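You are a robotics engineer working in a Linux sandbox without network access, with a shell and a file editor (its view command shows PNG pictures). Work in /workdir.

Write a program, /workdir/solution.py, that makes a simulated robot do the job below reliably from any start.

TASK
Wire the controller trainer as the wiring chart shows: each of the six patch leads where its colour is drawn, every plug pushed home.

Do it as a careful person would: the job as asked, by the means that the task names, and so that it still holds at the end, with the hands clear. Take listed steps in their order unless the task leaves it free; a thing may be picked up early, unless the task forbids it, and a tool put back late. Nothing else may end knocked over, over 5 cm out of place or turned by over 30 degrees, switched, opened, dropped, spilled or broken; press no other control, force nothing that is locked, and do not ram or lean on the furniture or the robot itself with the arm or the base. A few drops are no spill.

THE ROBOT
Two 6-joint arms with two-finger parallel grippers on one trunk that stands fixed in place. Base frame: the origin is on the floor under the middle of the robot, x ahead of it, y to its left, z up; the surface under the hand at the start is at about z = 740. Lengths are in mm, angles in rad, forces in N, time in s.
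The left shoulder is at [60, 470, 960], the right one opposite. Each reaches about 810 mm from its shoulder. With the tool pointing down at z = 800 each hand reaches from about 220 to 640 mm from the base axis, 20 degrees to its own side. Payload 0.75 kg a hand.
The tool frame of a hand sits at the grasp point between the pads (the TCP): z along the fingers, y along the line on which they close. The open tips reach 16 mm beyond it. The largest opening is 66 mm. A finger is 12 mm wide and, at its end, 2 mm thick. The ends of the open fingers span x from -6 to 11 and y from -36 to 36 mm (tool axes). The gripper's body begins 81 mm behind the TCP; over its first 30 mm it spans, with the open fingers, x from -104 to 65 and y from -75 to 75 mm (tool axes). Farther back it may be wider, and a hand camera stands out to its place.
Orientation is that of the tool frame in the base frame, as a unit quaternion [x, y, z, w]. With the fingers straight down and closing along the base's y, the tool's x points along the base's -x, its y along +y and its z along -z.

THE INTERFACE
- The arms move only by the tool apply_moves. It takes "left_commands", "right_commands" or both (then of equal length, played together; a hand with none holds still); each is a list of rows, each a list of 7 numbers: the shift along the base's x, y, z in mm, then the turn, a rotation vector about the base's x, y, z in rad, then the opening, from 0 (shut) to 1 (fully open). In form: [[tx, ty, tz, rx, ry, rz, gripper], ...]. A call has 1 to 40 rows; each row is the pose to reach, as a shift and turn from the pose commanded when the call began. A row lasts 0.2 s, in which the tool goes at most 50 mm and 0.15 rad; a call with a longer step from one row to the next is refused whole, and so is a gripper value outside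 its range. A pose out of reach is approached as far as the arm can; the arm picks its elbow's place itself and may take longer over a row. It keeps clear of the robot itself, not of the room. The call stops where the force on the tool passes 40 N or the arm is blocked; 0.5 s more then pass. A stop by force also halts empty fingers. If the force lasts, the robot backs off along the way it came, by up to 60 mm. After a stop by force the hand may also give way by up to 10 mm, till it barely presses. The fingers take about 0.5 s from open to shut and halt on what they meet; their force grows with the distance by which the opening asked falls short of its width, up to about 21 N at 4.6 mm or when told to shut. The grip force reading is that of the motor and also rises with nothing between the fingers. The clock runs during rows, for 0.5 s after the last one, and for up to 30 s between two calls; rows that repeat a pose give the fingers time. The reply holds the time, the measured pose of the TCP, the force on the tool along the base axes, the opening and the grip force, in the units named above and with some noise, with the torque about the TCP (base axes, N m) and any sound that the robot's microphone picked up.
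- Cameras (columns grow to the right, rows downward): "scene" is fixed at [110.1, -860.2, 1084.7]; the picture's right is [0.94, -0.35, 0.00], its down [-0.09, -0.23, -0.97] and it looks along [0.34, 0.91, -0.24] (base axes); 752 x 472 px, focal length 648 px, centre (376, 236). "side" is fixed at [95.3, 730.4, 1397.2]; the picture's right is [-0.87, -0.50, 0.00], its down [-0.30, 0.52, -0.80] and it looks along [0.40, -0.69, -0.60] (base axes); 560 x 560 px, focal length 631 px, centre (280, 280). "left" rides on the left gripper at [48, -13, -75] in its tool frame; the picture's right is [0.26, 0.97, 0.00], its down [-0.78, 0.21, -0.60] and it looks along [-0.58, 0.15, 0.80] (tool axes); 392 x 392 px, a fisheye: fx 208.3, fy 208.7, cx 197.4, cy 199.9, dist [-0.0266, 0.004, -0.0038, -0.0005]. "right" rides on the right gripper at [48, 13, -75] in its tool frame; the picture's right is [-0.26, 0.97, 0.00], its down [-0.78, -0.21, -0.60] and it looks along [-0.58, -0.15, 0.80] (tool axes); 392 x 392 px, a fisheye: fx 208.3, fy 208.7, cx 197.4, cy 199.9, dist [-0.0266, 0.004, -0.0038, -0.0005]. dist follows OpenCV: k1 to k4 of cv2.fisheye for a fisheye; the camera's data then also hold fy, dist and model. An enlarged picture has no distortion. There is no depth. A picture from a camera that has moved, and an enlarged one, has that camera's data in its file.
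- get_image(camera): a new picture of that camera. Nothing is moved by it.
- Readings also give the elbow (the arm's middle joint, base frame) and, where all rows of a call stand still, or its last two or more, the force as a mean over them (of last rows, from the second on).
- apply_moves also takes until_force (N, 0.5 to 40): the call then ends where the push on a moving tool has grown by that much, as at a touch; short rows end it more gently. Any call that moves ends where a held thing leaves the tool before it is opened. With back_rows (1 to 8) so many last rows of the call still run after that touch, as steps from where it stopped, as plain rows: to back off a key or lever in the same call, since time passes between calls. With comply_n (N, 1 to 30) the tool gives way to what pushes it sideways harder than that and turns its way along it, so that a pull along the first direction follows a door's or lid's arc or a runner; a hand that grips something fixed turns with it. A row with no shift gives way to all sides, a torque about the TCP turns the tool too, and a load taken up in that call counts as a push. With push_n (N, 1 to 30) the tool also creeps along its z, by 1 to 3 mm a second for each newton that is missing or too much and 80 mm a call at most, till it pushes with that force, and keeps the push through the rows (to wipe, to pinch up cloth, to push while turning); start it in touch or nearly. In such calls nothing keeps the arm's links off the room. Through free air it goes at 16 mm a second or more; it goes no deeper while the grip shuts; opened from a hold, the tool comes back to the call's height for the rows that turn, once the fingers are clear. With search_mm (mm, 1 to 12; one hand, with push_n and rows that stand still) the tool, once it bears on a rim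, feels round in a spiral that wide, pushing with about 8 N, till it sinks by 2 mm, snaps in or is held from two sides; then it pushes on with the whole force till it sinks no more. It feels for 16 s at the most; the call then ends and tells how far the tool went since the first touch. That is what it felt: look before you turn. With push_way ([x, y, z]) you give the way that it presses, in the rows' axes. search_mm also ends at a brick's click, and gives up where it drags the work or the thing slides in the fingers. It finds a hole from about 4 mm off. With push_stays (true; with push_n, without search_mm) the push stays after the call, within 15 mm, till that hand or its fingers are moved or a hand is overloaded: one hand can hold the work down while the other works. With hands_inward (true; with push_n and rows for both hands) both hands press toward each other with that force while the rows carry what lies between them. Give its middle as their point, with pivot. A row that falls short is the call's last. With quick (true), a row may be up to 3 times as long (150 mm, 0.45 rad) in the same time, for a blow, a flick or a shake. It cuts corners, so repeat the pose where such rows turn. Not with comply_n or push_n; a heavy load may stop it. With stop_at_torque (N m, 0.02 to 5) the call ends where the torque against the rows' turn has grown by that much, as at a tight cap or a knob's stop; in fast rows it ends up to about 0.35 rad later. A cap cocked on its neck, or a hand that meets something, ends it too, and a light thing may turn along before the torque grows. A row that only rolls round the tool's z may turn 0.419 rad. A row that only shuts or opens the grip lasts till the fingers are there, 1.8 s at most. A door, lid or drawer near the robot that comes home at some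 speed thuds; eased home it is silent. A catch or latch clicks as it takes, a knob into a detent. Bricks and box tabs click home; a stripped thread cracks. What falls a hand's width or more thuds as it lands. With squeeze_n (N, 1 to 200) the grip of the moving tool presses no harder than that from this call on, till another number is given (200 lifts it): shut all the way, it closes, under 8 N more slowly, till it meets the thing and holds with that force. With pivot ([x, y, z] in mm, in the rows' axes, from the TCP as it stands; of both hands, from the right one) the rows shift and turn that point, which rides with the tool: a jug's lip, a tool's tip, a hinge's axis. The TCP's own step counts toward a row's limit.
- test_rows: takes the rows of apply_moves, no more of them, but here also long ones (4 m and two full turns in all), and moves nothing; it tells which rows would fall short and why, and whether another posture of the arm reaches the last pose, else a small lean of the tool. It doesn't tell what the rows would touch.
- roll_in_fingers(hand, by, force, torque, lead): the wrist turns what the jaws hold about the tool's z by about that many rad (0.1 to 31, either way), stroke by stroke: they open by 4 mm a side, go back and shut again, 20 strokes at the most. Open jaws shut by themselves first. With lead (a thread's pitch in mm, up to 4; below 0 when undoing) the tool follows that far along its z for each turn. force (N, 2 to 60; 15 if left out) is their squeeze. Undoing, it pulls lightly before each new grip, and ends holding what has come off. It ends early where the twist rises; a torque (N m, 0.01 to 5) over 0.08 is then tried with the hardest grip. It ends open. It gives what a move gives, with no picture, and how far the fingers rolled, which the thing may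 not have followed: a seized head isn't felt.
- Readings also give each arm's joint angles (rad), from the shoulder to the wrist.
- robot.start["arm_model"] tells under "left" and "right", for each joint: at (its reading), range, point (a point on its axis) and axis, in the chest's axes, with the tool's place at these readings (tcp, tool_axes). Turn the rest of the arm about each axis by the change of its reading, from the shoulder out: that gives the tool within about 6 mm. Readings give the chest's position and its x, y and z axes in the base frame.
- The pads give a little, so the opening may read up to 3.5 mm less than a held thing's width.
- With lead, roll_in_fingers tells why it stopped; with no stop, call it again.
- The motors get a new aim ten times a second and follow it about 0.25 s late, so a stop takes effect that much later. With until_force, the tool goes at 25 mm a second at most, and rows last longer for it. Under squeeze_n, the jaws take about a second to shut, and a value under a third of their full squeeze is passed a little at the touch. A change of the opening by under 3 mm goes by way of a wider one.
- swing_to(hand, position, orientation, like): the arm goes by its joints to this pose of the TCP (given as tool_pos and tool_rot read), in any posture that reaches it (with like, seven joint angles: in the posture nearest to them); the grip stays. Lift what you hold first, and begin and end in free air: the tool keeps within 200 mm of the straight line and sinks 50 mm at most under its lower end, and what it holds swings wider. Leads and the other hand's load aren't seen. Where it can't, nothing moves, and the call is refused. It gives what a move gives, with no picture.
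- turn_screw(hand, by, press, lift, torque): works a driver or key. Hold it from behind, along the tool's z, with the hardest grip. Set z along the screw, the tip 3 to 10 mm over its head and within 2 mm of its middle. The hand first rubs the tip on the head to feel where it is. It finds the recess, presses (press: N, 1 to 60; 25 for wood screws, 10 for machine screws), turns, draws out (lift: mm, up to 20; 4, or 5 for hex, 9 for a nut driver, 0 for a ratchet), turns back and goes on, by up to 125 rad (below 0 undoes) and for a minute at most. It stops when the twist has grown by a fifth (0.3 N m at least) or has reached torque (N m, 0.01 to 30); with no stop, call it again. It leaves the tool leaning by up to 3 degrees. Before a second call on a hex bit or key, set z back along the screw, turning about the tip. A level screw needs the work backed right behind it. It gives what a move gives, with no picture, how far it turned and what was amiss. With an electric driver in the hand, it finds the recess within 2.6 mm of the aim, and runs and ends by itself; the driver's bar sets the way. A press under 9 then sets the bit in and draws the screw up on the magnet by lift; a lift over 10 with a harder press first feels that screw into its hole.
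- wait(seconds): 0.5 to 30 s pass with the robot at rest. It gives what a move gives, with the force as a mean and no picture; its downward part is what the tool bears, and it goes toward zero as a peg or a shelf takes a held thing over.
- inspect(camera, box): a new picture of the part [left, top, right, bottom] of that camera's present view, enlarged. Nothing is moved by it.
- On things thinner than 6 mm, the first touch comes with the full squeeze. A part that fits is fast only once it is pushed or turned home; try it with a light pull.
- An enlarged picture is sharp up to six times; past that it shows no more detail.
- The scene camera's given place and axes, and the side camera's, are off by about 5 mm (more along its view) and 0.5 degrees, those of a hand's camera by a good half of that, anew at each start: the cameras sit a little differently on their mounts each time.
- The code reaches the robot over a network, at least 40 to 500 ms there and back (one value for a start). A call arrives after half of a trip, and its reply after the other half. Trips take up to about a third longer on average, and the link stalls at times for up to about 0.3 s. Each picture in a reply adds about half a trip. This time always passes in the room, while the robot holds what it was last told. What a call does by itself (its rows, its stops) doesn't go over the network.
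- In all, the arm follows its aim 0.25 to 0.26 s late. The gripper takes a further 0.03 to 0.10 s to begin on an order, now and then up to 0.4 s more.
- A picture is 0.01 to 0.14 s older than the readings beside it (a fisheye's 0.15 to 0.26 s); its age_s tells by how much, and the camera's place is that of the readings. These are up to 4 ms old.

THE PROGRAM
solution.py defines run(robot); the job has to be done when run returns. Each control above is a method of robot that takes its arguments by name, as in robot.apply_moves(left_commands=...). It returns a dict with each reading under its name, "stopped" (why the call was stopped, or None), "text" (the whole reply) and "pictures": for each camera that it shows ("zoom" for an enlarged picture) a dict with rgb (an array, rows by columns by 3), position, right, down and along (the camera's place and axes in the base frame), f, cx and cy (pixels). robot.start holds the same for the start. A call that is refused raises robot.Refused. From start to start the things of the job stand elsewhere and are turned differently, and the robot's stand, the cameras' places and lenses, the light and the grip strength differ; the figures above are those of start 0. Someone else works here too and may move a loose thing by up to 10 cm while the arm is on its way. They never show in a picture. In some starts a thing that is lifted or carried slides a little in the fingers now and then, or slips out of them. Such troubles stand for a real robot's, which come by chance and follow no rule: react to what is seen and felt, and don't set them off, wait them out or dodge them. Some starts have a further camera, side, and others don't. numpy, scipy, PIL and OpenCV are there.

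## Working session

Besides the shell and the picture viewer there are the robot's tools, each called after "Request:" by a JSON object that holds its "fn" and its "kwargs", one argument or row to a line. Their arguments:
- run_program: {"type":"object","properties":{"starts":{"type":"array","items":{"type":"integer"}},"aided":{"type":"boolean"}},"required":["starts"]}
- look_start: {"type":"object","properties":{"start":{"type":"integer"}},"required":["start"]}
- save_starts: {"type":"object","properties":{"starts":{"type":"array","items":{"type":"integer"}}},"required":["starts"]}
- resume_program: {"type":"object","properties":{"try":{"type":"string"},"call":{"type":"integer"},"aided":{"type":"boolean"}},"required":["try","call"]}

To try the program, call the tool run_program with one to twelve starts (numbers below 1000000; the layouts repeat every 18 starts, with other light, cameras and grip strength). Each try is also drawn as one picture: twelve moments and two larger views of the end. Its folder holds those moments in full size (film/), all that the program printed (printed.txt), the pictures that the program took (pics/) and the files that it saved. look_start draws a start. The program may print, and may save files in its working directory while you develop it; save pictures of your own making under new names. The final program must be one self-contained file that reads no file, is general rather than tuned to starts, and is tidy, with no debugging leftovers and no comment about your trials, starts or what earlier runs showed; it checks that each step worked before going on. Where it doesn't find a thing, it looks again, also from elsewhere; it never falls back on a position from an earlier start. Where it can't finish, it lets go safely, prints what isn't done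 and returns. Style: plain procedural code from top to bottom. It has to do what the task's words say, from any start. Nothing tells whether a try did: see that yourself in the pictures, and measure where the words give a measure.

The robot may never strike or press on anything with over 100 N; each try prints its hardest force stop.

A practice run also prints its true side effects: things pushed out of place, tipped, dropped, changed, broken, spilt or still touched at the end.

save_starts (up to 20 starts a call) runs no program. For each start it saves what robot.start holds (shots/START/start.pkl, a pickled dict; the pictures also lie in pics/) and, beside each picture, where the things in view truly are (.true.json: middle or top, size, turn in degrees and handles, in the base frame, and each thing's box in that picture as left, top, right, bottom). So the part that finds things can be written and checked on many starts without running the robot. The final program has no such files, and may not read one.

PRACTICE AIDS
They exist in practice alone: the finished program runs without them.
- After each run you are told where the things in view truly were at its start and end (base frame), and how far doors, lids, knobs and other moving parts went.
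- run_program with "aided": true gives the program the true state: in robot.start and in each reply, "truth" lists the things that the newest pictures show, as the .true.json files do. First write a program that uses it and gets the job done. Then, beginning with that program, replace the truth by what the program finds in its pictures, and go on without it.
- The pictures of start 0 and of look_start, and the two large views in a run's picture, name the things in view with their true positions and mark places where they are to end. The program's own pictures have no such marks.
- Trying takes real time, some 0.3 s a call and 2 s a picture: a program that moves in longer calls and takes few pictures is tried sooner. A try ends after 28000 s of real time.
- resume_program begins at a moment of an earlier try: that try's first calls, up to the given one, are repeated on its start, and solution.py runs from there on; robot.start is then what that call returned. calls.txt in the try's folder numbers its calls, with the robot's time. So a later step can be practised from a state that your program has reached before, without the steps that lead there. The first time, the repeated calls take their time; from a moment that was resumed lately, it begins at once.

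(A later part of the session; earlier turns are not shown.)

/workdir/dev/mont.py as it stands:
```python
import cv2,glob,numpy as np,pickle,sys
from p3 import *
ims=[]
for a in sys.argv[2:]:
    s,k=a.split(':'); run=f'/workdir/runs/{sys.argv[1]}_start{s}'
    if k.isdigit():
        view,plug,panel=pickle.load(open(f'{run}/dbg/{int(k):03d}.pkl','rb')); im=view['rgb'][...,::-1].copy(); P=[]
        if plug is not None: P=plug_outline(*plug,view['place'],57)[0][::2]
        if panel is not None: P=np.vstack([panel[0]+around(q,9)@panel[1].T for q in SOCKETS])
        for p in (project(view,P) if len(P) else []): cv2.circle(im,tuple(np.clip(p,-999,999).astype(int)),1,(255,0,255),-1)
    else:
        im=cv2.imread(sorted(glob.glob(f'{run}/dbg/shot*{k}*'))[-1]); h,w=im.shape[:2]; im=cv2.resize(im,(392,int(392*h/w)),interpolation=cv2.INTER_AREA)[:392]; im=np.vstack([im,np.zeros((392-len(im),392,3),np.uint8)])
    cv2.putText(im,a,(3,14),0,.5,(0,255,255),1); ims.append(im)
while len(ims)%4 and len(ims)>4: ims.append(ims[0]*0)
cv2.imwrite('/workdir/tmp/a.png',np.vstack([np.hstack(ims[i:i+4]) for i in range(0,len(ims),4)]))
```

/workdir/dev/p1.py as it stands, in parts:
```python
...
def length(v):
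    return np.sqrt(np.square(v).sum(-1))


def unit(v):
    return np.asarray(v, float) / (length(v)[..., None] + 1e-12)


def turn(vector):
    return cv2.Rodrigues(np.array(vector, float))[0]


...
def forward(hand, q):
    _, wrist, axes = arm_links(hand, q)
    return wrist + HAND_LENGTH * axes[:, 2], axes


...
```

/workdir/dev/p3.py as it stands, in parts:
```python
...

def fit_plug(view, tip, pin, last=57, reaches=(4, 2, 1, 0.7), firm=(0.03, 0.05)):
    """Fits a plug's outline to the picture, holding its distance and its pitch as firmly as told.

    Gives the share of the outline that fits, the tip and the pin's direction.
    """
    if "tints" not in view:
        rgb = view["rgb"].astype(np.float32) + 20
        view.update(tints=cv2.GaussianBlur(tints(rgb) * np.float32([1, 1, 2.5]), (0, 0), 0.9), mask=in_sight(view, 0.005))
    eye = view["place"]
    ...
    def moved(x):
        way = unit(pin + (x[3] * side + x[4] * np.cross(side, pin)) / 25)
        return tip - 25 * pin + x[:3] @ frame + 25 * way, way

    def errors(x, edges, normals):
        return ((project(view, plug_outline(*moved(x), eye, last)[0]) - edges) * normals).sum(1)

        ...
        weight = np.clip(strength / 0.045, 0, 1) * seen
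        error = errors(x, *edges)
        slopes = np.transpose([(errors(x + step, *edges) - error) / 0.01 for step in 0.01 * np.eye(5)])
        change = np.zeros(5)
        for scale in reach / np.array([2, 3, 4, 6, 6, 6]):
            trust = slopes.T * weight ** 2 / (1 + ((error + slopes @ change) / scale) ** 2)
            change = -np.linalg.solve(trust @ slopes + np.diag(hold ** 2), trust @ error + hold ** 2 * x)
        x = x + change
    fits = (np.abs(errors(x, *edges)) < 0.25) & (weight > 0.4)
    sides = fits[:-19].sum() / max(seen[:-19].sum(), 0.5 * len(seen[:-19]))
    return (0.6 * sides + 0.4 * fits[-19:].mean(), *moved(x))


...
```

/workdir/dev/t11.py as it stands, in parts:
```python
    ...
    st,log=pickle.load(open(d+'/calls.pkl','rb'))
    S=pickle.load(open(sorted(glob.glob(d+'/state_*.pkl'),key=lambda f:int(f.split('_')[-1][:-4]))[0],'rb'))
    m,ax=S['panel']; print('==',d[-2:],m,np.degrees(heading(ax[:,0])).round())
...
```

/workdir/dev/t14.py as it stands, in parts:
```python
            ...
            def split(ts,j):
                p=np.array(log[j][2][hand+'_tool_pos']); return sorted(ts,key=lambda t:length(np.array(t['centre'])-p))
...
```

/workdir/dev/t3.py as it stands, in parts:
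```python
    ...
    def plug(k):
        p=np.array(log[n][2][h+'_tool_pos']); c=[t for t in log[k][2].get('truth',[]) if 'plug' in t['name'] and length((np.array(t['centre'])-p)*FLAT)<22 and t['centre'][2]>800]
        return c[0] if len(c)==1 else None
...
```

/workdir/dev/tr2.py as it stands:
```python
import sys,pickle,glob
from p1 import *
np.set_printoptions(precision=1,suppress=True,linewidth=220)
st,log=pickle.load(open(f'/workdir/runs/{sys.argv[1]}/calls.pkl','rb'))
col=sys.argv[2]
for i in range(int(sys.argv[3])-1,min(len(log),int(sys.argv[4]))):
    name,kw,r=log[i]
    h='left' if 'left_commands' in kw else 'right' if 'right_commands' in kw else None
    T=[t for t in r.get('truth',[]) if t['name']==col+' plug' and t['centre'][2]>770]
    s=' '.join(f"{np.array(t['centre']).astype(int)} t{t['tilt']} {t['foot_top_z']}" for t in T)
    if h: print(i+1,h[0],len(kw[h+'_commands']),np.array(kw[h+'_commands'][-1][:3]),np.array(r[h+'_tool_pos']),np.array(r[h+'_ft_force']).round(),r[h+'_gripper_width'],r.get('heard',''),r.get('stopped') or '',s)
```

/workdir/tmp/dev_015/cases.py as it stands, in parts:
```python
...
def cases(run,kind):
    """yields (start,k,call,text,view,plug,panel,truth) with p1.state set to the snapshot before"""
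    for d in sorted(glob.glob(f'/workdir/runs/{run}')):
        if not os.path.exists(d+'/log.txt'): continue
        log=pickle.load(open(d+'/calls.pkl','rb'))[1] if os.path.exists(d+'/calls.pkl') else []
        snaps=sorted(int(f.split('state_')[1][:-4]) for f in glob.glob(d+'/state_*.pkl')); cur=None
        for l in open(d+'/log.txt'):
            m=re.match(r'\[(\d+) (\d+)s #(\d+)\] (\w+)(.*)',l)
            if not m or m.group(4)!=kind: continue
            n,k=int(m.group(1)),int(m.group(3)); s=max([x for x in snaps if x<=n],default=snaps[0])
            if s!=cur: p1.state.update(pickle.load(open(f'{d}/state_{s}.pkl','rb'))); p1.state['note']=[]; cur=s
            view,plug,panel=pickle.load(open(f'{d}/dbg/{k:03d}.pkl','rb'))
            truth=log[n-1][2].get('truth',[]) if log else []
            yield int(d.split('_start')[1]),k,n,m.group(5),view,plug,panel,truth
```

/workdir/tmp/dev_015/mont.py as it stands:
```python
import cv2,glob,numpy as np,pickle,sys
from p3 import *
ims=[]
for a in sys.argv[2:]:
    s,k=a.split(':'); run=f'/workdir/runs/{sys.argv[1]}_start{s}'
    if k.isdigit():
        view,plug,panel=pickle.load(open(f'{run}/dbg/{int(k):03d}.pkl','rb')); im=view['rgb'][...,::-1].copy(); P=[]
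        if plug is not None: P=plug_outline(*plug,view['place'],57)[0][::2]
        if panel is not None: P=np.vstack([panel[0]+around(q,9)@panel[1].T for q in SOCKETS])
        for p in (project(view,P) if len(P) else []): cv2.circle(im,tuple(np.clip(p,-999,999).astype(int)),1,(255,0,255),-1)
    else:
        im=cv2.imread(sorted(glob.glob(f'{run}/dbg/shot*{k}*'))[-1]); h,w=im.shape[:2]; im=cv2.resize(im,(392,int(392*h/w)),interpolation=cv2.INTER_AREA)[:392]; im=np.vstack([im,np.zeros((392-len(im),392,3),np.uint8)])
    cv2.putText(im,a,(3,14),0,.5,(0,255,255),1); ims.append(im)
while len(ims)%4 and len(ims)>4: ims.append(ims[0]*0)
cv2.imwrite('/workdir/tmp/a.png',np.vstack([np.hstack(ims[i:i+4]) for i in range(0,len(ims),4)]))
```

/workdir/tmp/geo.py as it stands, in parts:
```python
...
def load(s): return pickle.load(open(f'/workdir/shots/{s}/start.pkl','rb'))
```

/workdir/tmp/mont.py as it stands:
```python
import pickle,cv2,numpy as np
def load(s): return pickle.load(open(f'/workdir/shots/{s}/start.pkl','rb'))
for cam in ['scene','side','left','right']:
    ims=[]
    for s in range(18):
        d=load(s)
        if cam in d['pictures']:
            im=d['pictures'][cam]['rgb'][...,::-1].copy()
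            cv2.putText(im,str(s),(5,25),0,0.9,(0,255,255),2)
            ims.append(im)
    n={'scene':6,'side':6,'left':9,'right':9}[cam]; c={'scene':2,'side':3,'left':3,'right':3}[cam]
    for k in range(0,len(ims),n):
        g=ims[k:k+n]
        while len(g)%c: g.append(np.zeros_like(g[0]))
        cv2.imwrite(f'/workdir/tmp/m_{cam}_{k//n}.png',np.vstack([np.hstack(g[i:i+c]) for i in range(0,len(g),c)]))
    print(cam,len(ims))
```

```bash
cd /workdir/dev; python mont.py 021 24:6 24:8 24:9 24:10 24:11 24:12 24:15 24:18 24:21 24:24 24:27 24:28 24:29 24:32 24:35 24:side_after. ; python tr2.py 021_start24 black 28 88 | cut -c1-170
```

```text
29 r 6 [ 2.8 -8.4  5.5] [446.6  -0.4 827.3] [ 4.  4. -0.] 10.9   [451   9 817] t19 [788.0, 846.0]
31 r 5 [-0.9  0.   5.6] [446.4  -2.6 831.1] [ 3.  3. -2.] 10.9   [450   7 821] t19 [792.0, 850.0]
32 r 5 [-0.4  0.9  1.3] [446.   -2.5 834. ] [ 2.  2. -2.] 10.9   [450   7 824] t19 [795.0, 853.0]
33 r 5 [-0.3  0.9 -1.6] [444.8  -1.2 832.9] [ 1.  0. -1.] 10.9   [449   8 823] t19 [794.0, 852.0]
34 r 5 [ 0.2  0.3 -0.5] [445.1  -1.3 833.9] [-2. -2. -0.] 10.9   [449   8 824] t19 [795.0, 853.0]
35 r 5 [ 0.1  0.4 -1.5] [444.8   0.3 834.4] [-3. -2.  1.] 10.9   [449  10 824] t19 [795.0, 853.0]
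36 r 7 [-0.1  0.  -9.5] [445.9   1.2 828.1] [-0. -1.  0.] 10.9   [450  11 818] t19 [789.0, 847.0]
37 r 3 [ -6.1  -6.3 -25.3] [445.7   0.6 826.9] [ 2.  1. 10.] 10.9   [450  10 817] t19 [788.0, 846.0]
38 r 3 [ 6.1  6.3 24.1] [446.    0.9 827.4] [ 2.  1. -0.] 10.9   [450  11 817] t18 [788.0, 846.0]
41 r 6 [ 0.1 -0.   8.2] [444.8  -0.3 828.2] [ 2.  0. -1.] 10.9   [449   9 818] t19 [789.0, 847.0]
42 r 5 [-0.5  0.7  3.1] [443.3   0.7 829.4] [ 3.  1. -2.] 10.9   [447  11 819] t18 [790.0, 849.0]
44 r 5 [ 0.8 -0.3  2. ] [443.9   1.6 832.9] [ 4.  3. -2.] 10.9   [448  12 823] t17 [794.0, 852.0]
45 r 5 [ 0.2 -0.4 -2. ] [444.3   0.3 832. ] [-0. -0. -1.] 10.9   [448  10 822] t18 [793.0, 851.0]
46 r 7 [-0.1  0.  -8.5] [445.2   1.  829. ] [-1. -1. -0.] 10.9   [449  11 819] t18 [790.0, 848.0]
47 r 3 [ -6.7  -6.8 -27.3] [445.4   0.5 826.7] [-0.  0. 10.] 10.9   [449  11 817] t18 [788.0, 846.0]
48 r 3 [ 6.7  6.8 25. ] [445.8   0.8 827.2] [-1. -0.  1.] 10.9   [450  11 817] t18 [788.0, 847.0]
51 r 6 [ 0. -0.  7.] [444.9  -0.5 827. ] [-2. -1. -0.] 10.9   [449   9 817] t18 [788.0, 846.0]
52 r 5 [-1.5  0.7  4.3] [445.    0.7 829.2] [ 3.  1. -2.] 10.9   [449  11 819] t18 [790.0, 848.0]
54 r 5 [-1.2 -0.4  2.2] [443.3   1.  832.1] [ 3.  3. -2.] 10.9   [447  11 822] t18 [793.0, 851.0]
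55 r 5 [ 0.1 -0.3 -1.2] [440.3   0.5 828.4] [-0.  0. -2.] 10.9   [444  10 818] t18 [789.0, 847.0]
56 r 5 [ 1.2 -0.3  2.5] [442.7   1.6 832.8] [ 1.  1. -2.] 10.9   [447  12 823] t17 [794.0, 852.0]
57 r 5 [ 0.4 -0.5 -1.9] [443.9  -1.1 832.3] [-1. -0. -1.] 10.9   [448   9 822] t18 [793.0, 851.0]
58 r 5 [-0.2  0.5 -1.4] [444.4  -0.3 833.5] [-1. -1. -0.] 10.9   [448  10 824] t18 [795.0, 853.0]
59 r 7 [ -0.1   0.  -10.1] [445.3   1.1 827.3] [ 1.  1. -0.] 10.9   [449  11 818] t17 [789.0, 847.0]
60 r 3 [ -7.9  -7.9 -31.4] [445.3   1.  826.4] [ 3.  2. 14.] 10.9   [449  11 817] t17 [788.0, 846.0]
61 r 3 [ 7.9  7.9 30.5] [445.3   1.1 826.7] [1. 0. 3.] 10.9   [449  11 817] t18 [788.0, 846.0]
64 r 6 [ 0.1 -0.   7.4] [443.2  -0.3 827.1] [-1.  0. -1.] 10.9   [447  10 817] t18 [788.0, 847.0]
65 r 5 [ 0.2 -0.6  3.7] [444.   -1.  829.4] [ 0.  0. -1.] 10.9   [448   9 820] t18 [791.0, 849.0]
67 r 5 [-0.6  0.1  1.4] [444.3  -0.6 831. ] [ 1.  1. -2.] 10.9   [448  10 821] t18 [792.0, 851.0]
68 r 5 [-0.4 -0.1 -0.7] [443.1  -0.8 830.6] [-1. -0. -1.] 10.9   [447   9 821] t18 [792.0, 850.0]
69 r 6 [-0.1  0.  -7.8] [444.1   0.4 832.1] [ 0. -0. -0.] 10.9   [448  10 822] t18 [793.0, 852.0]
70 r 3 [ -7.7  -7.8 -31.3] [442.7  -1.2 826.7] [ 0.  2. 10.] 10.9   [447   9 817] t18 [788.0, 846.0]
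71 r 3 [ 7.7  7.8 25.9] [443.8  -1.  827.1] [1. 1. 0.] 10.9   [448   9 817] t18 [788.0, 847.0]
74 r 6 [ 0. -0.  7.] [442.9  -1.5 827. ] [ 2.  1. -0.] 10.9   [447   9 817] t18 [788.0, 846.0]
75 r 5 [1.2 3.9 4.2] [442.7   2.3 829.4] [ 0. -0. -1.] 10.9   [447  13 820] t18 [791.0, 849.0]
77 r 5 [ 0.9 -0.1  1.8] [445.5   4.3 833.1] [ 3.  1. -2.] 10.9   [449  14 823] t18 [794.0, 853.0]
78 r 5 [-0.6 -0.8 -2.4] [442.7   1.5 828.8] [-2. -1. -1.] 10.9   [447  11 819] t19 [790.0, 848.0]
79 r 5 [0.3 0.1 1.9] [444.1   2.4 831.6] [ 2.  2. -3.] 10.9   [448  13 822] t18 [793.0, 851.0]
80 r 7 [-0.1  0.  -8.4] [445.    3.4 831.9] [-2. -1.  0.] 10.9   [449  14 822] t18 [793.0, 852.0]
81 r 3 [ -7.7  -7.8 -31.5] [444.3   2.7 826.1] [-0. -1. 12.] 10.9   [448  13 817] t19 [788.0, 846.0]
82 r 3 [ 7.7  7.8 25.7] [446.    3.5 827.4] [-4. -3.  1.] 10.9   [450  13 818] t19 [789.0, 847.0]
85 r 6 [ 0. -0.  7.] [446.2   3.6 827.8] [ 2.  1. -1.] 10.9   [450  13 818] t19 [789.0, 847.0]
86 r 11 [ 0.4 -0.1 55. ] [446.8   3.5 877.2] [ 2.  1. -2.] 10.9   [450  13 868] t19 [838.0, 897.0]
```

View /workdir/tmp/a.png

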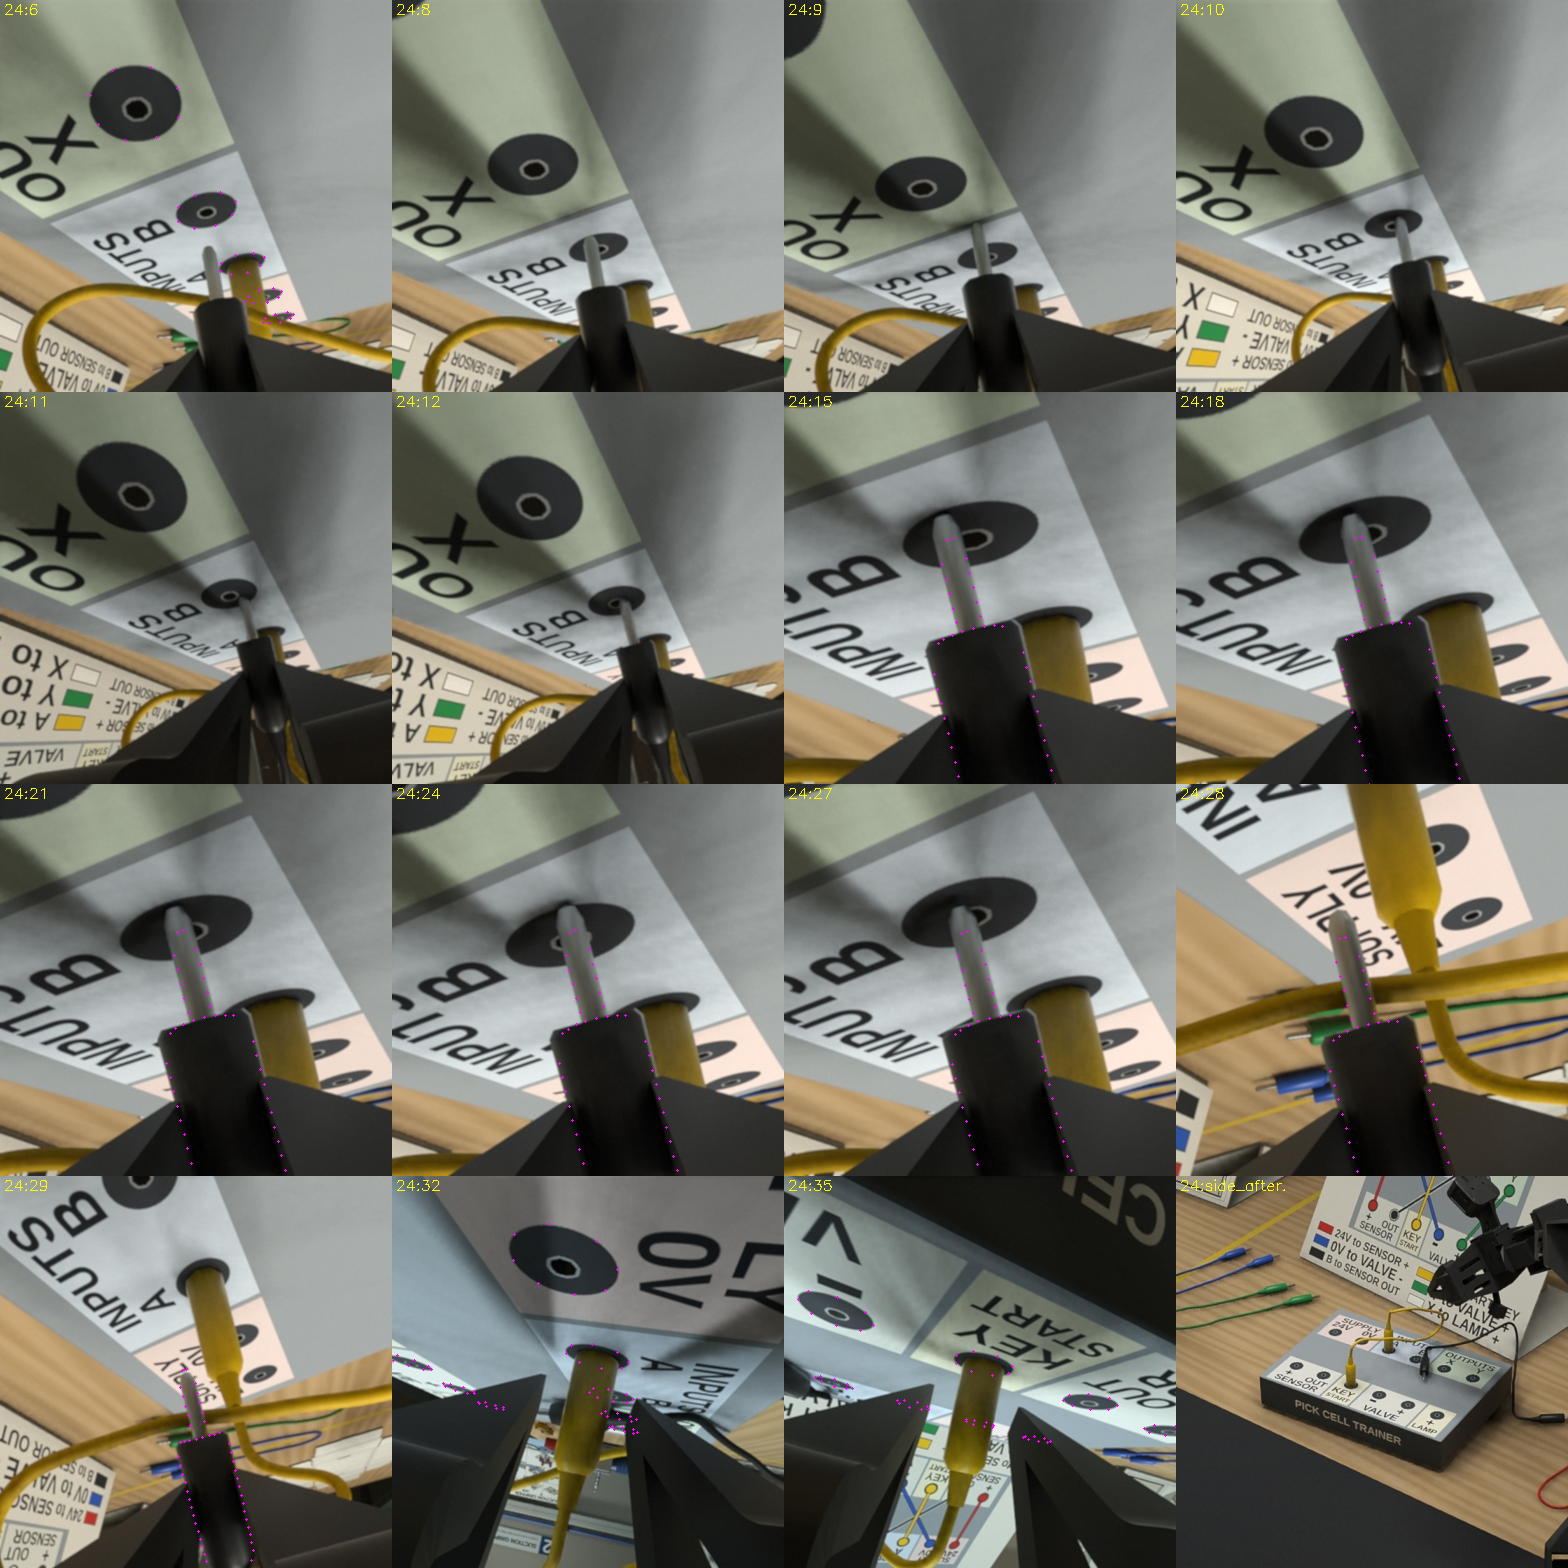

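```bash
cd /workdir/dev; python tr2.py 021_start24 black 9 29 | cut -c1-170; cat > t17.py <<'E'
# truth tilt while hovering
import sys,pickle,glob,re
from p1 import *
for d in sorted(glob.glob(f'/workdir/runs/{sys.argv[1]}_start*')):
    st,log=pickle.load(open(d+'/calls.pkl','rb')); out=[]; hand=None
    for l in open(d+'/log.txt'):
        if '] bearing' in l: hand=l.split()[3]; out.append('|')
        if '] aim 8' in l or ('] aim 4' in l and sys.argv[1]>'020'):
            n=int(re.match(r'\[(\d+)',l).group(1)); r=log[n-2][2]; p=np.array(r[hand+'_tool_pos'])
            T=[t for t in r.get('truth',[]) if t['name'].endswith('plug') and length(np.array(t['centre'])-p)<22 and t['centre'][2]>810]
            if T: out.append(str(T[0]['tilt']))
    print(d[-2:],' '.join(out))
E
python t17.py 019
```

```text
9 r 3 [ -9.   -9.9 -22.1] [447.    0.  836.2] [ 3.  2. -3.] 11.4   [450  10 826] t8 [796.0, 855.0]
10 r 12 [ 0.9 -0.4 56.6] [447.8   0.3 892.8] [ 4.  3. -1.] 11.4   [449  10 883] t8 [853.0, 912.0]
12 r 7 [ -3.6 -18.1   5.7] [444.7 -18.2 901. ] [ 3.  2. -1.] 11.4   [448  -8 891] t6 [862.0, 920.0]
13 r 8 [ -0.7   0.5 -27.5] [444.1 -16.8 881.8] [-2. -2. -1.] 11.2   [448  -7 872] t5 [843.0, 901.0]
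16 r 8 [  0.4  -1.7 -30.3] [443.7 -20.  850.2] [-1.  0.  0.] 11.2   [447 -10 840] t6 [811.0, 869.0]
19 r 8 [  1.    1.8 -15.4] [444.7 -17.4 834.2] [-1. -1.  0.] 11.2   [448  -7 824] t6 [795.0, 853.0]
21 r 6 [-0.1 -0.8 -7.4] [443.9 -18.6 828.3] [-1.  1.  2.] 11.2   [448  -8 818] t6 [789.0, 847.0]
23 r 8 [-3.4 18.7 -1.4] [442.4  -0.2 828.7] [-2. -1.  0.] 11.2   [446  10 819] t9 [789.0, 848.0]
25 r 7 [-1.2 12.9 -1.8] [441.5  12.7 827. ] [-0. -2.  2.] 10.9   [445  22 817] t19 [788.0, 846.0]
27 r 6 [ 4.5 -5.7  4.9] [442.8   8.2 827.3] [-3. -4.  1.] 10.9   [447  18 817] t19 [788.0, 846.0]
29 r 6 [ 2.8 -8.4  5.5] [446.6  -0.4 827.3] [ 4.  4. -0.] 10.9   [451   9 817] t19 [788.0, 846.0]
18 | 1 5 4 5 | 2 2 | 0 | 1 0 1 1 | 1 | 0 | | | 1 1 1 1 | 1 | 1 | 0 6 5 5 5 | 4 4 4 4 4 | 2 2 2 1
20 | 1 | | 0 | 1 | 1 | | | | 1 | 3 2 2 2 2 | 1 | 1 | 0
22 | 1 | 2 | | 4 | 2 | 1 | | | 1 | 2 | | 1
24 | 1 | 1 | 2 | 1 | 0 | 1 | | | | | 1 | 1 | 2 | 1 1 1 1
27 | 1 | | 1 1 1 1 1 | | 1 | 1 | 1 1 1 1 1 | 0 1 0 | | | | 0 | 1 | 2 | 1
28 | 3 | | 1 | 0 | 1 1 1 | 1 2 1 | | | | 1 | 1 0 1 | 1 1 1 2 2 | 2 1 1 1 | 0 |
30 | 1 | 2 | 1 | 2 | 1 | | 1 5 5 6 8 | 8 | 0 | 2 2 2 | | | | | 1 | 1 1 2 2 2 | 0 2 2 | 1 | 15 18 2
31 | 0 | 1 | 2 | | 1 0 1 | 1 | | | 1 1 1 1 1 | 1 0 0 | 1 2 1 1 2 | 1 1 1 1
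32 | 0 | 1 1 1 1 1 | 1 | 1 | 1 | 0 | | | 2 | | | | | | | | | 0 2 5 9 13 |
33 | 1 | 0 | | 1 | 1 1 1 1 1 | 1 | | | | 1 | 1 5 | | 1
34 | 1 | 0 | 1 | 1 | 0 | 1 | |
35 | | | | 1 1 1 1 1 | 1 | | | | 0 | | | | | | 1 1 1 1 1 | 1 1 1 1 1 | 0 |
```

```bash
cd /workdir/dev; cat > h2.py <<'E'
# collect held views with truth tilt
import sys,pickle,glob,re
from p1 import *
out=[]
for d in sorted(glob.glob('/workdir/runs/019_start*'))+['/workdir/runs/021_start24']:
    st,log=pickle.load(open(d+'/calls.pkl','rb')); S=pickle.load(open(sorted(glob.glob(d.replace('021','019')+'/state_*.pkl'))[0],'rb'))
    for l in open(d+'/log.txt'):
        m=re.match(r'\[(\d+) \d+s #(\d+)\] held',l)
        if not m: continue
        n,k=map(int,m.groups()); view,plug,_=pickle.load(open(f'{d}/dbg/{k:03d}.pkl','rb')); hand=view['hand']
        j=n-1
        while hand+'_tool_pos' not in log[j][2]: j-=1
        r=log[j][2]; p=np.array(r[hand+'_tool_pos'])
        T=[t for t in r.get('truth',[]) if t['name'].endswith('plug') and length(np.array(t['centre'])-p)<22 and t['centre'][2]>770]
        if T: out.append(dict(run=d[-11:],k=k,file=f'{d}/dbg/{k:03d}.pkl',offsets=S['offsets'],truth=T[0],line=l,tilt=np.degrees(np.arccos(-plug[1][2]))))
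pickle.dump(out,open('../tmp/held.pkl','wb')); print(len(out))
e=np.array([o['tilt']-o['truth']['tilt'] for o in out]); up=np.array([o['tilt']<25 for o in out])
print(np.percentile(np.abs(e[up]),[50,75,90,95,99]),np.percentile(np.abs(e[~up]),[50,75,90,95,99]),up.sum())
for o,x in zip(out,e):
    if abs(x)>3.5: print(o['run'],o['truth']['name'],o['truth']['tilt'],round(o['tilt']),o['line'].strip()[:90])
print(out[0]['truth'])
E
python h2.py
```

```text
497
[ 0.64891741  1.20336241  3.33139534  6.55747052 18.45827824] [0.57913201 0.97681931 1.46392642 1.96063242 2.88552677] 386
019_start18 yellow plug 6 1 [103 280s #15] held 0.86 0.91 [27.5  0.2 31.3] 55.6 -0.2 24
019_start18 yellow plug 5 1 [115 296s #18] held 0.96 0.96 [27.5  0.1 31.3] 55.6 -0.4 24
019_start18 green plug 6 1 [902 1657s #201] held 0.55 0.75 [28.3 -0.5 34.3] 50.7 0.7 24
019_start18 green plug 5 1 [914 1672s #204] held 0.63 0.81 [28.6 -0.5 34.5] 50.7 1.0 24
019_start18 green plug 5 1 [922 1681s #207] held 0.69 0.81 [29.  -0.2 34.6] 50.6 1.7 24
019_start18 green plug 5 1 [933 1695s #210] held 0.68 0.83 [29.  -0.2 34.6] 50.6 1.6 24
019_start18 green plug 5 1 [936 1700s #211] held 0.68 0.86 [26.3 -0.2 32.9] 49.2 1.7 24
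019_start18 green plug 4 0 [940 1705s #213] held 0.75 0.84 [26.3 -0.2 32.9] 49.3 1.7 24
019_start18 green plug 4 0 [970 1739s #224] held 0.78 0.73 [26.3 -0.3 32.9] 49.2 1.5 24
019_start22 black plug 4 0 [238 576s #43] held 0.73 0.91 [31.5 -1.3 25.9] 62.4 -1.0 24
019_start22 black plug 4 0 [241 580s #45] held 0.75 0.88 [31.5 -1.3 25.9] 62.5 -1.0 24
019_start27 black plug 1 12 [221 426s #49] held 0.56 0.76 [27.5  0.7 24.8] 64.3 3.6 38
019_start28 yellow plug 6 2 [81 256s #7] held 0.81 0.84 [27.   0.9 32.4] 50.9 0.5 24
019_start30 blue plug 17 0 [331 705s #66] held 0.6 0.62 [26.8  0.2 32.3] 50.7 -0.2 24
019_start30 blue plug 17 1 [334 708s #68] held 0.63 0.74 [26.  -0.4 31.9] 50.6 -1.1 24
019_start30 blue plug 6 2 [391 813s #84] held 0.58 0.62 [26.1  0.  32.1] 50.5 -1.6 24
019_start30 blue plug 6 1 [400 823s #87] held 0.61 0.65 [26.4 -0.3 32.3] 50.3 -2.6 24
019_start30 blue plug 8 0 [408 832s #90] held 0.58 0.63 [26.2 -0.2 32.1] 50.3 -2.9 24
019_start30 blue plug 8 1 [417 842s #93] held 0.66 0.69 [26.2 -0.2 32.1] 50.4 -2.4 24
019_start30 blue plug 6 2 [420 847s #94] held 0.82 0.84 [26.1 -0.1 31.7] 51.2 -2.1 24
019_start30 blue plug 8 0 [424 853s #96] held 0.76 0.8 [26.1 -0.  31.7] 51.3 -1.9 24
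019_start30 blue plug 8 0 [427 855s #98] held 0.72 0.71 [26.1 -0.2 31.7] 51.2 -2.5 24
019_start30 green plug 106 92 [1228 2138s #302] held 0.39 0.71 [33.7 -1.8 35.1] 58.0 -1.8 24
019_start30 green plug 15 0 [1232 2149s #304] held 0.62 0.63 [33.8 -1.8 35.1] 58.1 -1.8 24
019_start30 green plug 15 0 [1235 2151s #306] held 0.65 0.63 [33.7 -1.7 35.1] 58.1 -1.9 24
019_start30 green plug 18 1 [1243 2160s #309] held 0.63 0.62 [33.3 -1.7 34.9] 58.1 -1.7 24
019_start30 green plug 21 0 [1253 2171s #312] held 0.35 0.45 [32.9 -1.9 34.7] 58.2 -2.0 24
019_start32 red plug 35 6 [1103 2203s #257] held 0.38 0.72 [23.3  1.8 34. ] 52.5 3.3 24
019_start32 red plug 34 1 [1107 2215s #259] held 0.58 0.72 [23.4  1.5 34.1] 52.3 2.1 24
019_start32 red plug 34 1 [1110 2217s #261] held 0.53 0.6 [23.3  1.4 34. ] 52.3 1.9 24
021_start24 black plug 8 2 [11 607s #3] held 0.57 0.72 [25.2  0.9 34.3] 51.8 1.0 24
021_start24 black plug 5 1 [15 612s #5] held 0.66 0.76 [25.2  1.  34.3] 51.8 1.2 24
021_start24 black plug 6 0 [18 615s #7] held 0.64 0.71 [25.2  0.9 34.3] 51.8 1.1 24
021_start24 black plug 18 3 [40 644s #15] held 0.4 0.75 [25.6 -1.1 32.4] 53.3 -1.5 24
021_start24 black plug 18 0 [50 657s #18] held 0.69 0.81 [25.5 -0.9 32.4] 53.2 -1.0 24
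021_start24 black plug 18 1 [63 676s #21] held 0.75 0.79 [25.5 -1.2 32.3] 53.4 -1.8 24
021_start24 black plug 18 1 [73 688s #24] held 0.67 0.75 [25.5 -1.2 32.3] 53.4 -1.8 24
021_start24 black plug 19 1 [84 703s #27] held 0.73 0.87 [25.4 -1.2 32.2] 53.4 -2.2 24
021_start24 black plug 19 1 [87 709s #28] held 0.54 0.57 [25.3 -1.4 32.3] 53.4 -2.8 24
{'name': 'yellow plug', 'centre': [460.0, 196.0, 790.0], 'size': [12.0, 12.0, 57.0], 'yaw': -87.0, 'tilt': 89, 'foot_top_z': [784.0, 796.0]}
```

```bash
cd /workdir/dev; cat > h3.py <<'E'
import sys,pickle,time
from p3 import *
import p3,inspect
src=inspect.getsource(p3.fit_plug).replace('def fit_plug','def fit2')
src=src[:src.index('    fits = (')]+'    return np.abs(errors(x, *edges)),weight,seen,*moved(x)\n'
exec(src,p3.__dict__)
H=pickle.load(open('../tmp/held.pkl','rb')); res=[]
part=int(sys.argv[1])
for o in H[part::2]:
    view,plug,_=pickle.load(open(o['file'],'rb')); state['offsets']=o['offsets']; hand=view['hand']
    place,axes=forward(hand,view['read']+o['offsets'][hand][:6]); tip,pin=plug; R=[]
    for pitch in np.arange(-.42,.61,.07):
        way=turn(pitch*axes[:,1])@pin
        # keep the shoulder on its line of sight, and the grip point at its distance
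        sh=tip-PIN*pin; sight=unit(sh-view['place']); sh=sh+sight*(21*(way-pin)@sight)
        e,w,s,t,p=p3.fit2(view,sh+PIN*way,way,last=30,reaches=(1,0.7),firm=(0.1,0.3))
        R.append((pitch,e,w,s,t,p,np.degrees(np.arctan2(p@axes[:,0],p@axes[:,2])),np.degrees(np.arccos(-p[2]))))
    res.append((o,R))
pickle.dump(res,open(f'../tmp/h3_{part}.pkl','wb'))
E
time (python h3.py 0 & python h3.py 1; wait)
cat > h4.py <<'E'
import pickle,numpy as np,itertools
res=pickle.load(open('../tmp/h3_0.pkl','rb'))+pickle.load(open('../tmp/h3_1.pkl','rb'))
def groups(e,w,s,tol):
    f=(e<tol)*(w>.4) if tol>0 else np.exp(-(e/tol)**2)*w
    n=23; pin=np.r_[0:9,n:n+9]; bar=np.r_[9:n,n+9:2*n]
    return [f[pin].mean(),f[bar].sum()/max(s[bar].sum(),14),f[-19:-3].mean(),f[-3:].mean()]
for tol in (.25,-.2,-.12):
  G=[np.array([groups(*r[1:4],tol) for r in R]) for o,R in res]
  for W in ([.24,.36,.34,.06],[.2,.3,.3,.2],[.15,.35,.2,.3],[.1,.5,.2,.2]):
    for pen in (0,.03,.06,.12):
        E=[];E0=[]
        for (o,R),g in zip(res,G):
            P=np.array([r[0] for r in R]); sc=g@W-pen*(np.abs(P)>.01)-.1*np.abs(P); k=sc.argmax()
            E.append(R[k][7]-o['truth']['tilt']); E0.append(o['tilt']-o['truth']['tilt'])
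        E,E0=np.abs(E),np.abs(E0); bad=E0>3.5
        print(tol,W,pen,'good:',np.percentile(E[~bad],[50,90,99]).round(1),(E[~bad]>3.5).sum(),'bad:',np.percentile(E[bad],[50,75,90]).round(1),(E[bad]>3.5).sum(),bad.sum())
E
python h4.py
```

```text
0.25 [0.24, 0.36, 0.34, 0.06] 0 good: [ 1.   6.2 11.8] 91 bad: [ 3.2  5.9 11.4] 16 39
0.25 [0.24, 0.36, 0.34, 0.06] 0.03 good: [ 0.8  3.5 10.6] 47 bad: [ 3.2  5.3 13.5] 17 39
0.25 [0.24, 0.36, 0.34, 0.06] 0.06 good: [ 0.7  2.  10. ] 22 bad: [ 3.5  6.  13.5] 19 39
0.25 [0.24, 0.36, 0.34, 0.06] 0.12 good: [0.6 1.6 3.3] 4 bad: [ 4.1  7.5 14.4] 22 39
0.25 [0.2, 0.3, 0.3, 0.2] 0 good: [ 1.   5.1 11.2] 75 bad: [ 3.2  6.3 11.1] 17 39
0.25 [0.2, 0.3, 0.3, 0.2] 0.03 good: [ 0.8  3.5 10.7] 47 bad: [ 3.2  6.5 12.2] 17 39
0.25 [0.2, 0.3, 0.3, 0.2] 0.06 good: [0.7 2.3 8.6] 28 bad: [ 3.5  6.5 12.2] 19 39
0.25 [0.2, 0.3, 0.3, 0.2] 0.12 good: [0.7 1.7 4.4] 10 bad: [ 3.5  6.8 15. ] 19 39
0.25 [0.15, 0.35, 0.2, 0.3] 0 good: [ 1.   5.8 11.8] 73 bad: [ 3.6  6.5 10.5] 20 39
0.25 [0.15, 0.35, 0.2, 0.3] 0.03 good: [ 0.8  3.6 10.7] 48 bad: [ 3.5  6.2 10.5] 18 39
0.25 [0.15, 0.35, 0.2, 0.3] 0.06 good: [0.7 3.  9.8] 35 bad: [ 3.5  6.2 11.5] 18 39
0.25 [0.15, 0.35, 0.2, 0.3] 0.12 good: [0.7 1.9 5.9] 15 bad: [ 3.9  6.9 14.1] 20 39
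0.25 [0.1, 0.5, 0.2, 0.2] 0 good: [ 0.9  5.2 12.6] 70 bad: [ 4.4  6.6 11.1] 23 39
0.25 [0.1, 0.5, 0.2, 0.2] 0.03 good: [ 0.8  3.4 11.6] 46 bad: [ 4.4  6.6 10.5] 22 39
0.25 [0.1, 0.5, 0.2, 0.2] 0.06 good: [ 0.7  2.3 10.1] 26 bad: [ 4.4  7.  11.5] 22 39
0.25 [0.1, 0.5, 0.2, 0.2] 0.12 good: [0.7 1.7 4.6] 11 bad: [ 4.1  6.7 14.1] 21 39
-0.2 [0.24, 0.36, 0.34, 0.06] 0 good: [ 1.   4.2 10.4] 64 bad: [3.1 4.2 8.2] 13 39
-0.2 [0.24, 0.36, 0.34, 0.06] 0.03 good: [0.8 2.9 9.3] 37 bad: [3.2 4.2 8.2] 14 39
-0.2 [0.24, 0.36, 0.34, 0.06] 0.06 good: [0.7 2.  7.2] 17 bad: [ 3.2  4.4 11.4] 15 39
-0.2 [0.24, 0.36, 0.34, 0.06] 0.12 good: [0.6 1.6 3.1] 3 bad: [ 3.5  5.6 11.2] 19 39
-0.2 [0.2, 0.3, 0.3, 0.2] 0 good: [ 1.   3.6 11. ] 49 bad: [ 3.1  6.9 10.3] 14 39
-0.2 [0.2, 0.3, 0.3, 0.2] 0.03 good: [0.8 2.8 7.2] 28 bad: [ 3.2  5.4 10.3] 14 39
-0.2 [0.2, 0.3, 0.3, 0.2] 0.06 good: [0.7 2.2 6.8] 21 bad: [3.2 4.4 9.8] 13 39
-0.2 [0.2, 0.3, 0.3, 0.2] 0.12 good: [0.7 1.7 5.8] 12 bad: [3.4 5.4 9.8] 16 39
-0.2 [0.15, 0.35, 0.2, 0.3] 0 good: [ 1.   3.7 12.3] 50 bad: [ 3.1  6.2 11.1] 13 39
-0.2 [0.15, 0.35, 0.2, 0.3] 0.03 good: [ 0.9  3.1 11.2] 38 bad: [ 3.2  6.9 10.3] 14 39
-0.2 [0.15, 0.35, 0.2, 0.3] 0.06 good: [0.8 2.7 9.9] 30 bad: [ 3.2  6.6 10.3] 14 39
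-0.2 [0.15, 0.35, 0.2, 0.3] 0.12 good: [0.7 2.1 6.8] 20 bad: [3.2 4.4 8.1] 14 39
-0.2 [0.1, 0.5, 0.2, 0.2] 0 good: [ 1.   3.7 12.2] 51 bad: [3.1 4.4 9.3] 12 39
-0.2 [0.1, 0.5, 0.2, 0.2] 0.03 good: [ 0.8  3.  11. ] 35 bad: [3.2 6.6 9.7] 14 39
-0.2 [0.1, 0.5, 0.2, 0.2] 0.06 good: [ 0.7  2.5 11. ] 28 bad: [3.2 5.4 9.3] 13 39
-0.2 [0.1, 0.5, 0.2, 0.2] 0.12 good: [0.7 1.7 4.5] 11 bad: [3.2 4.4 9.8] 14 39
-0.12 [0.24, 0.36, 0.34, 0.06] 0 good: [ 1.3  6.3 14.5] 86 bad: [ 3.2  4.5 10.2] 17 39
-0.12 [0.24, 0.36, 0.34, 0.06] 0.03 good: [ 0.9  3.8 11.3] 51 bad: [ 3.2  4.6 10.3] 16 39
-0.12 [0.24, 0.36, 0.34, 0.06] 0.06 good: [ 0.7  2.8 10.2] 32 bad: [3.4 4.6 8.2] 17 39
-0.12 [0.24, 0.36, 0.34, 0.06] 0.12 good: [0.6 1.7 6.1] 8 bad: [3.5 4.9 8.3] 18 39
-0.12 [0.2, 0.3, 0.3, 0.2] 0 good: [ 1.   3.8 10.6] 51 bad: [3.1 4.8 9.7] 14 39
-0.12 [0.2, 0.3, 0.3, 0.2] 0.03 good: [ 0.8  3.1 10.5] 36 bad: [3.2 5.2 9.7] 15 39
-0.12 [0.2, 0.3, 0.3, 0.2] 0.06 good: [0.7 2.6 8.5] 27 bad: [3.2 5.2 9.7] 15 39
-0.12 [0.2, 0.3, 0.3, 0.2] 0.12 good: [0.7 2.  6.4] 15 bad: [3.4 5.1 9.8] 16 39
-0.12 [0.15, 0.35, 0.2, 0.3] 0 good: [ 1.1  4.  15.9] 57 bad: [3.1 5.4 9.2] 14 39
-0.12 [0.15, 0.35, 0.2, 0.3] 0.03 good: [ 0.9  3.4 14. ] 44 bad: [3.1 5.4 9.2] 14 39
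-0.12 [0.15, 0.35, 0.2, 0.3] 0.06 good: [ 0.8  3.1 13.8] 39 bad: [3.4 7.4 9.7] 16 39
-0.12 [0.15, 0.35, 0.2, 0.3] 0.12 good: [ 0.7  2.4 10.8] 26 bad: [3.4 6.6 9.7] 16 39
-0.12 [0.1, 0.5, 0.2, 0.2] 0 good: [ 1.   4.8 20. ] 60 bad: [3.2 4.8 9.7] 14 39
-0.12 [0.1, 0.5, 0.2, 0.2] 0.03 good: [ 0.9  3.3 11.5] 44 bad: [3.2 4.8 9.7] 14 39
-0.12 [0.1, 0.5, 0.2, 0.2] 0.06 good: [ 0.8  3.  11.5] 35 bad: [ 3.4  7.5 10.3] 17 39
-0.12 [0.1, 0.5, 0.2, 0.2] 0.12 good: [0.7 2.1 8.5] 17 bad: [ 3.5  6.7 10.3] 19 39
real	0m10.295s
user	0m19.847s
sys	0m0.335s
```

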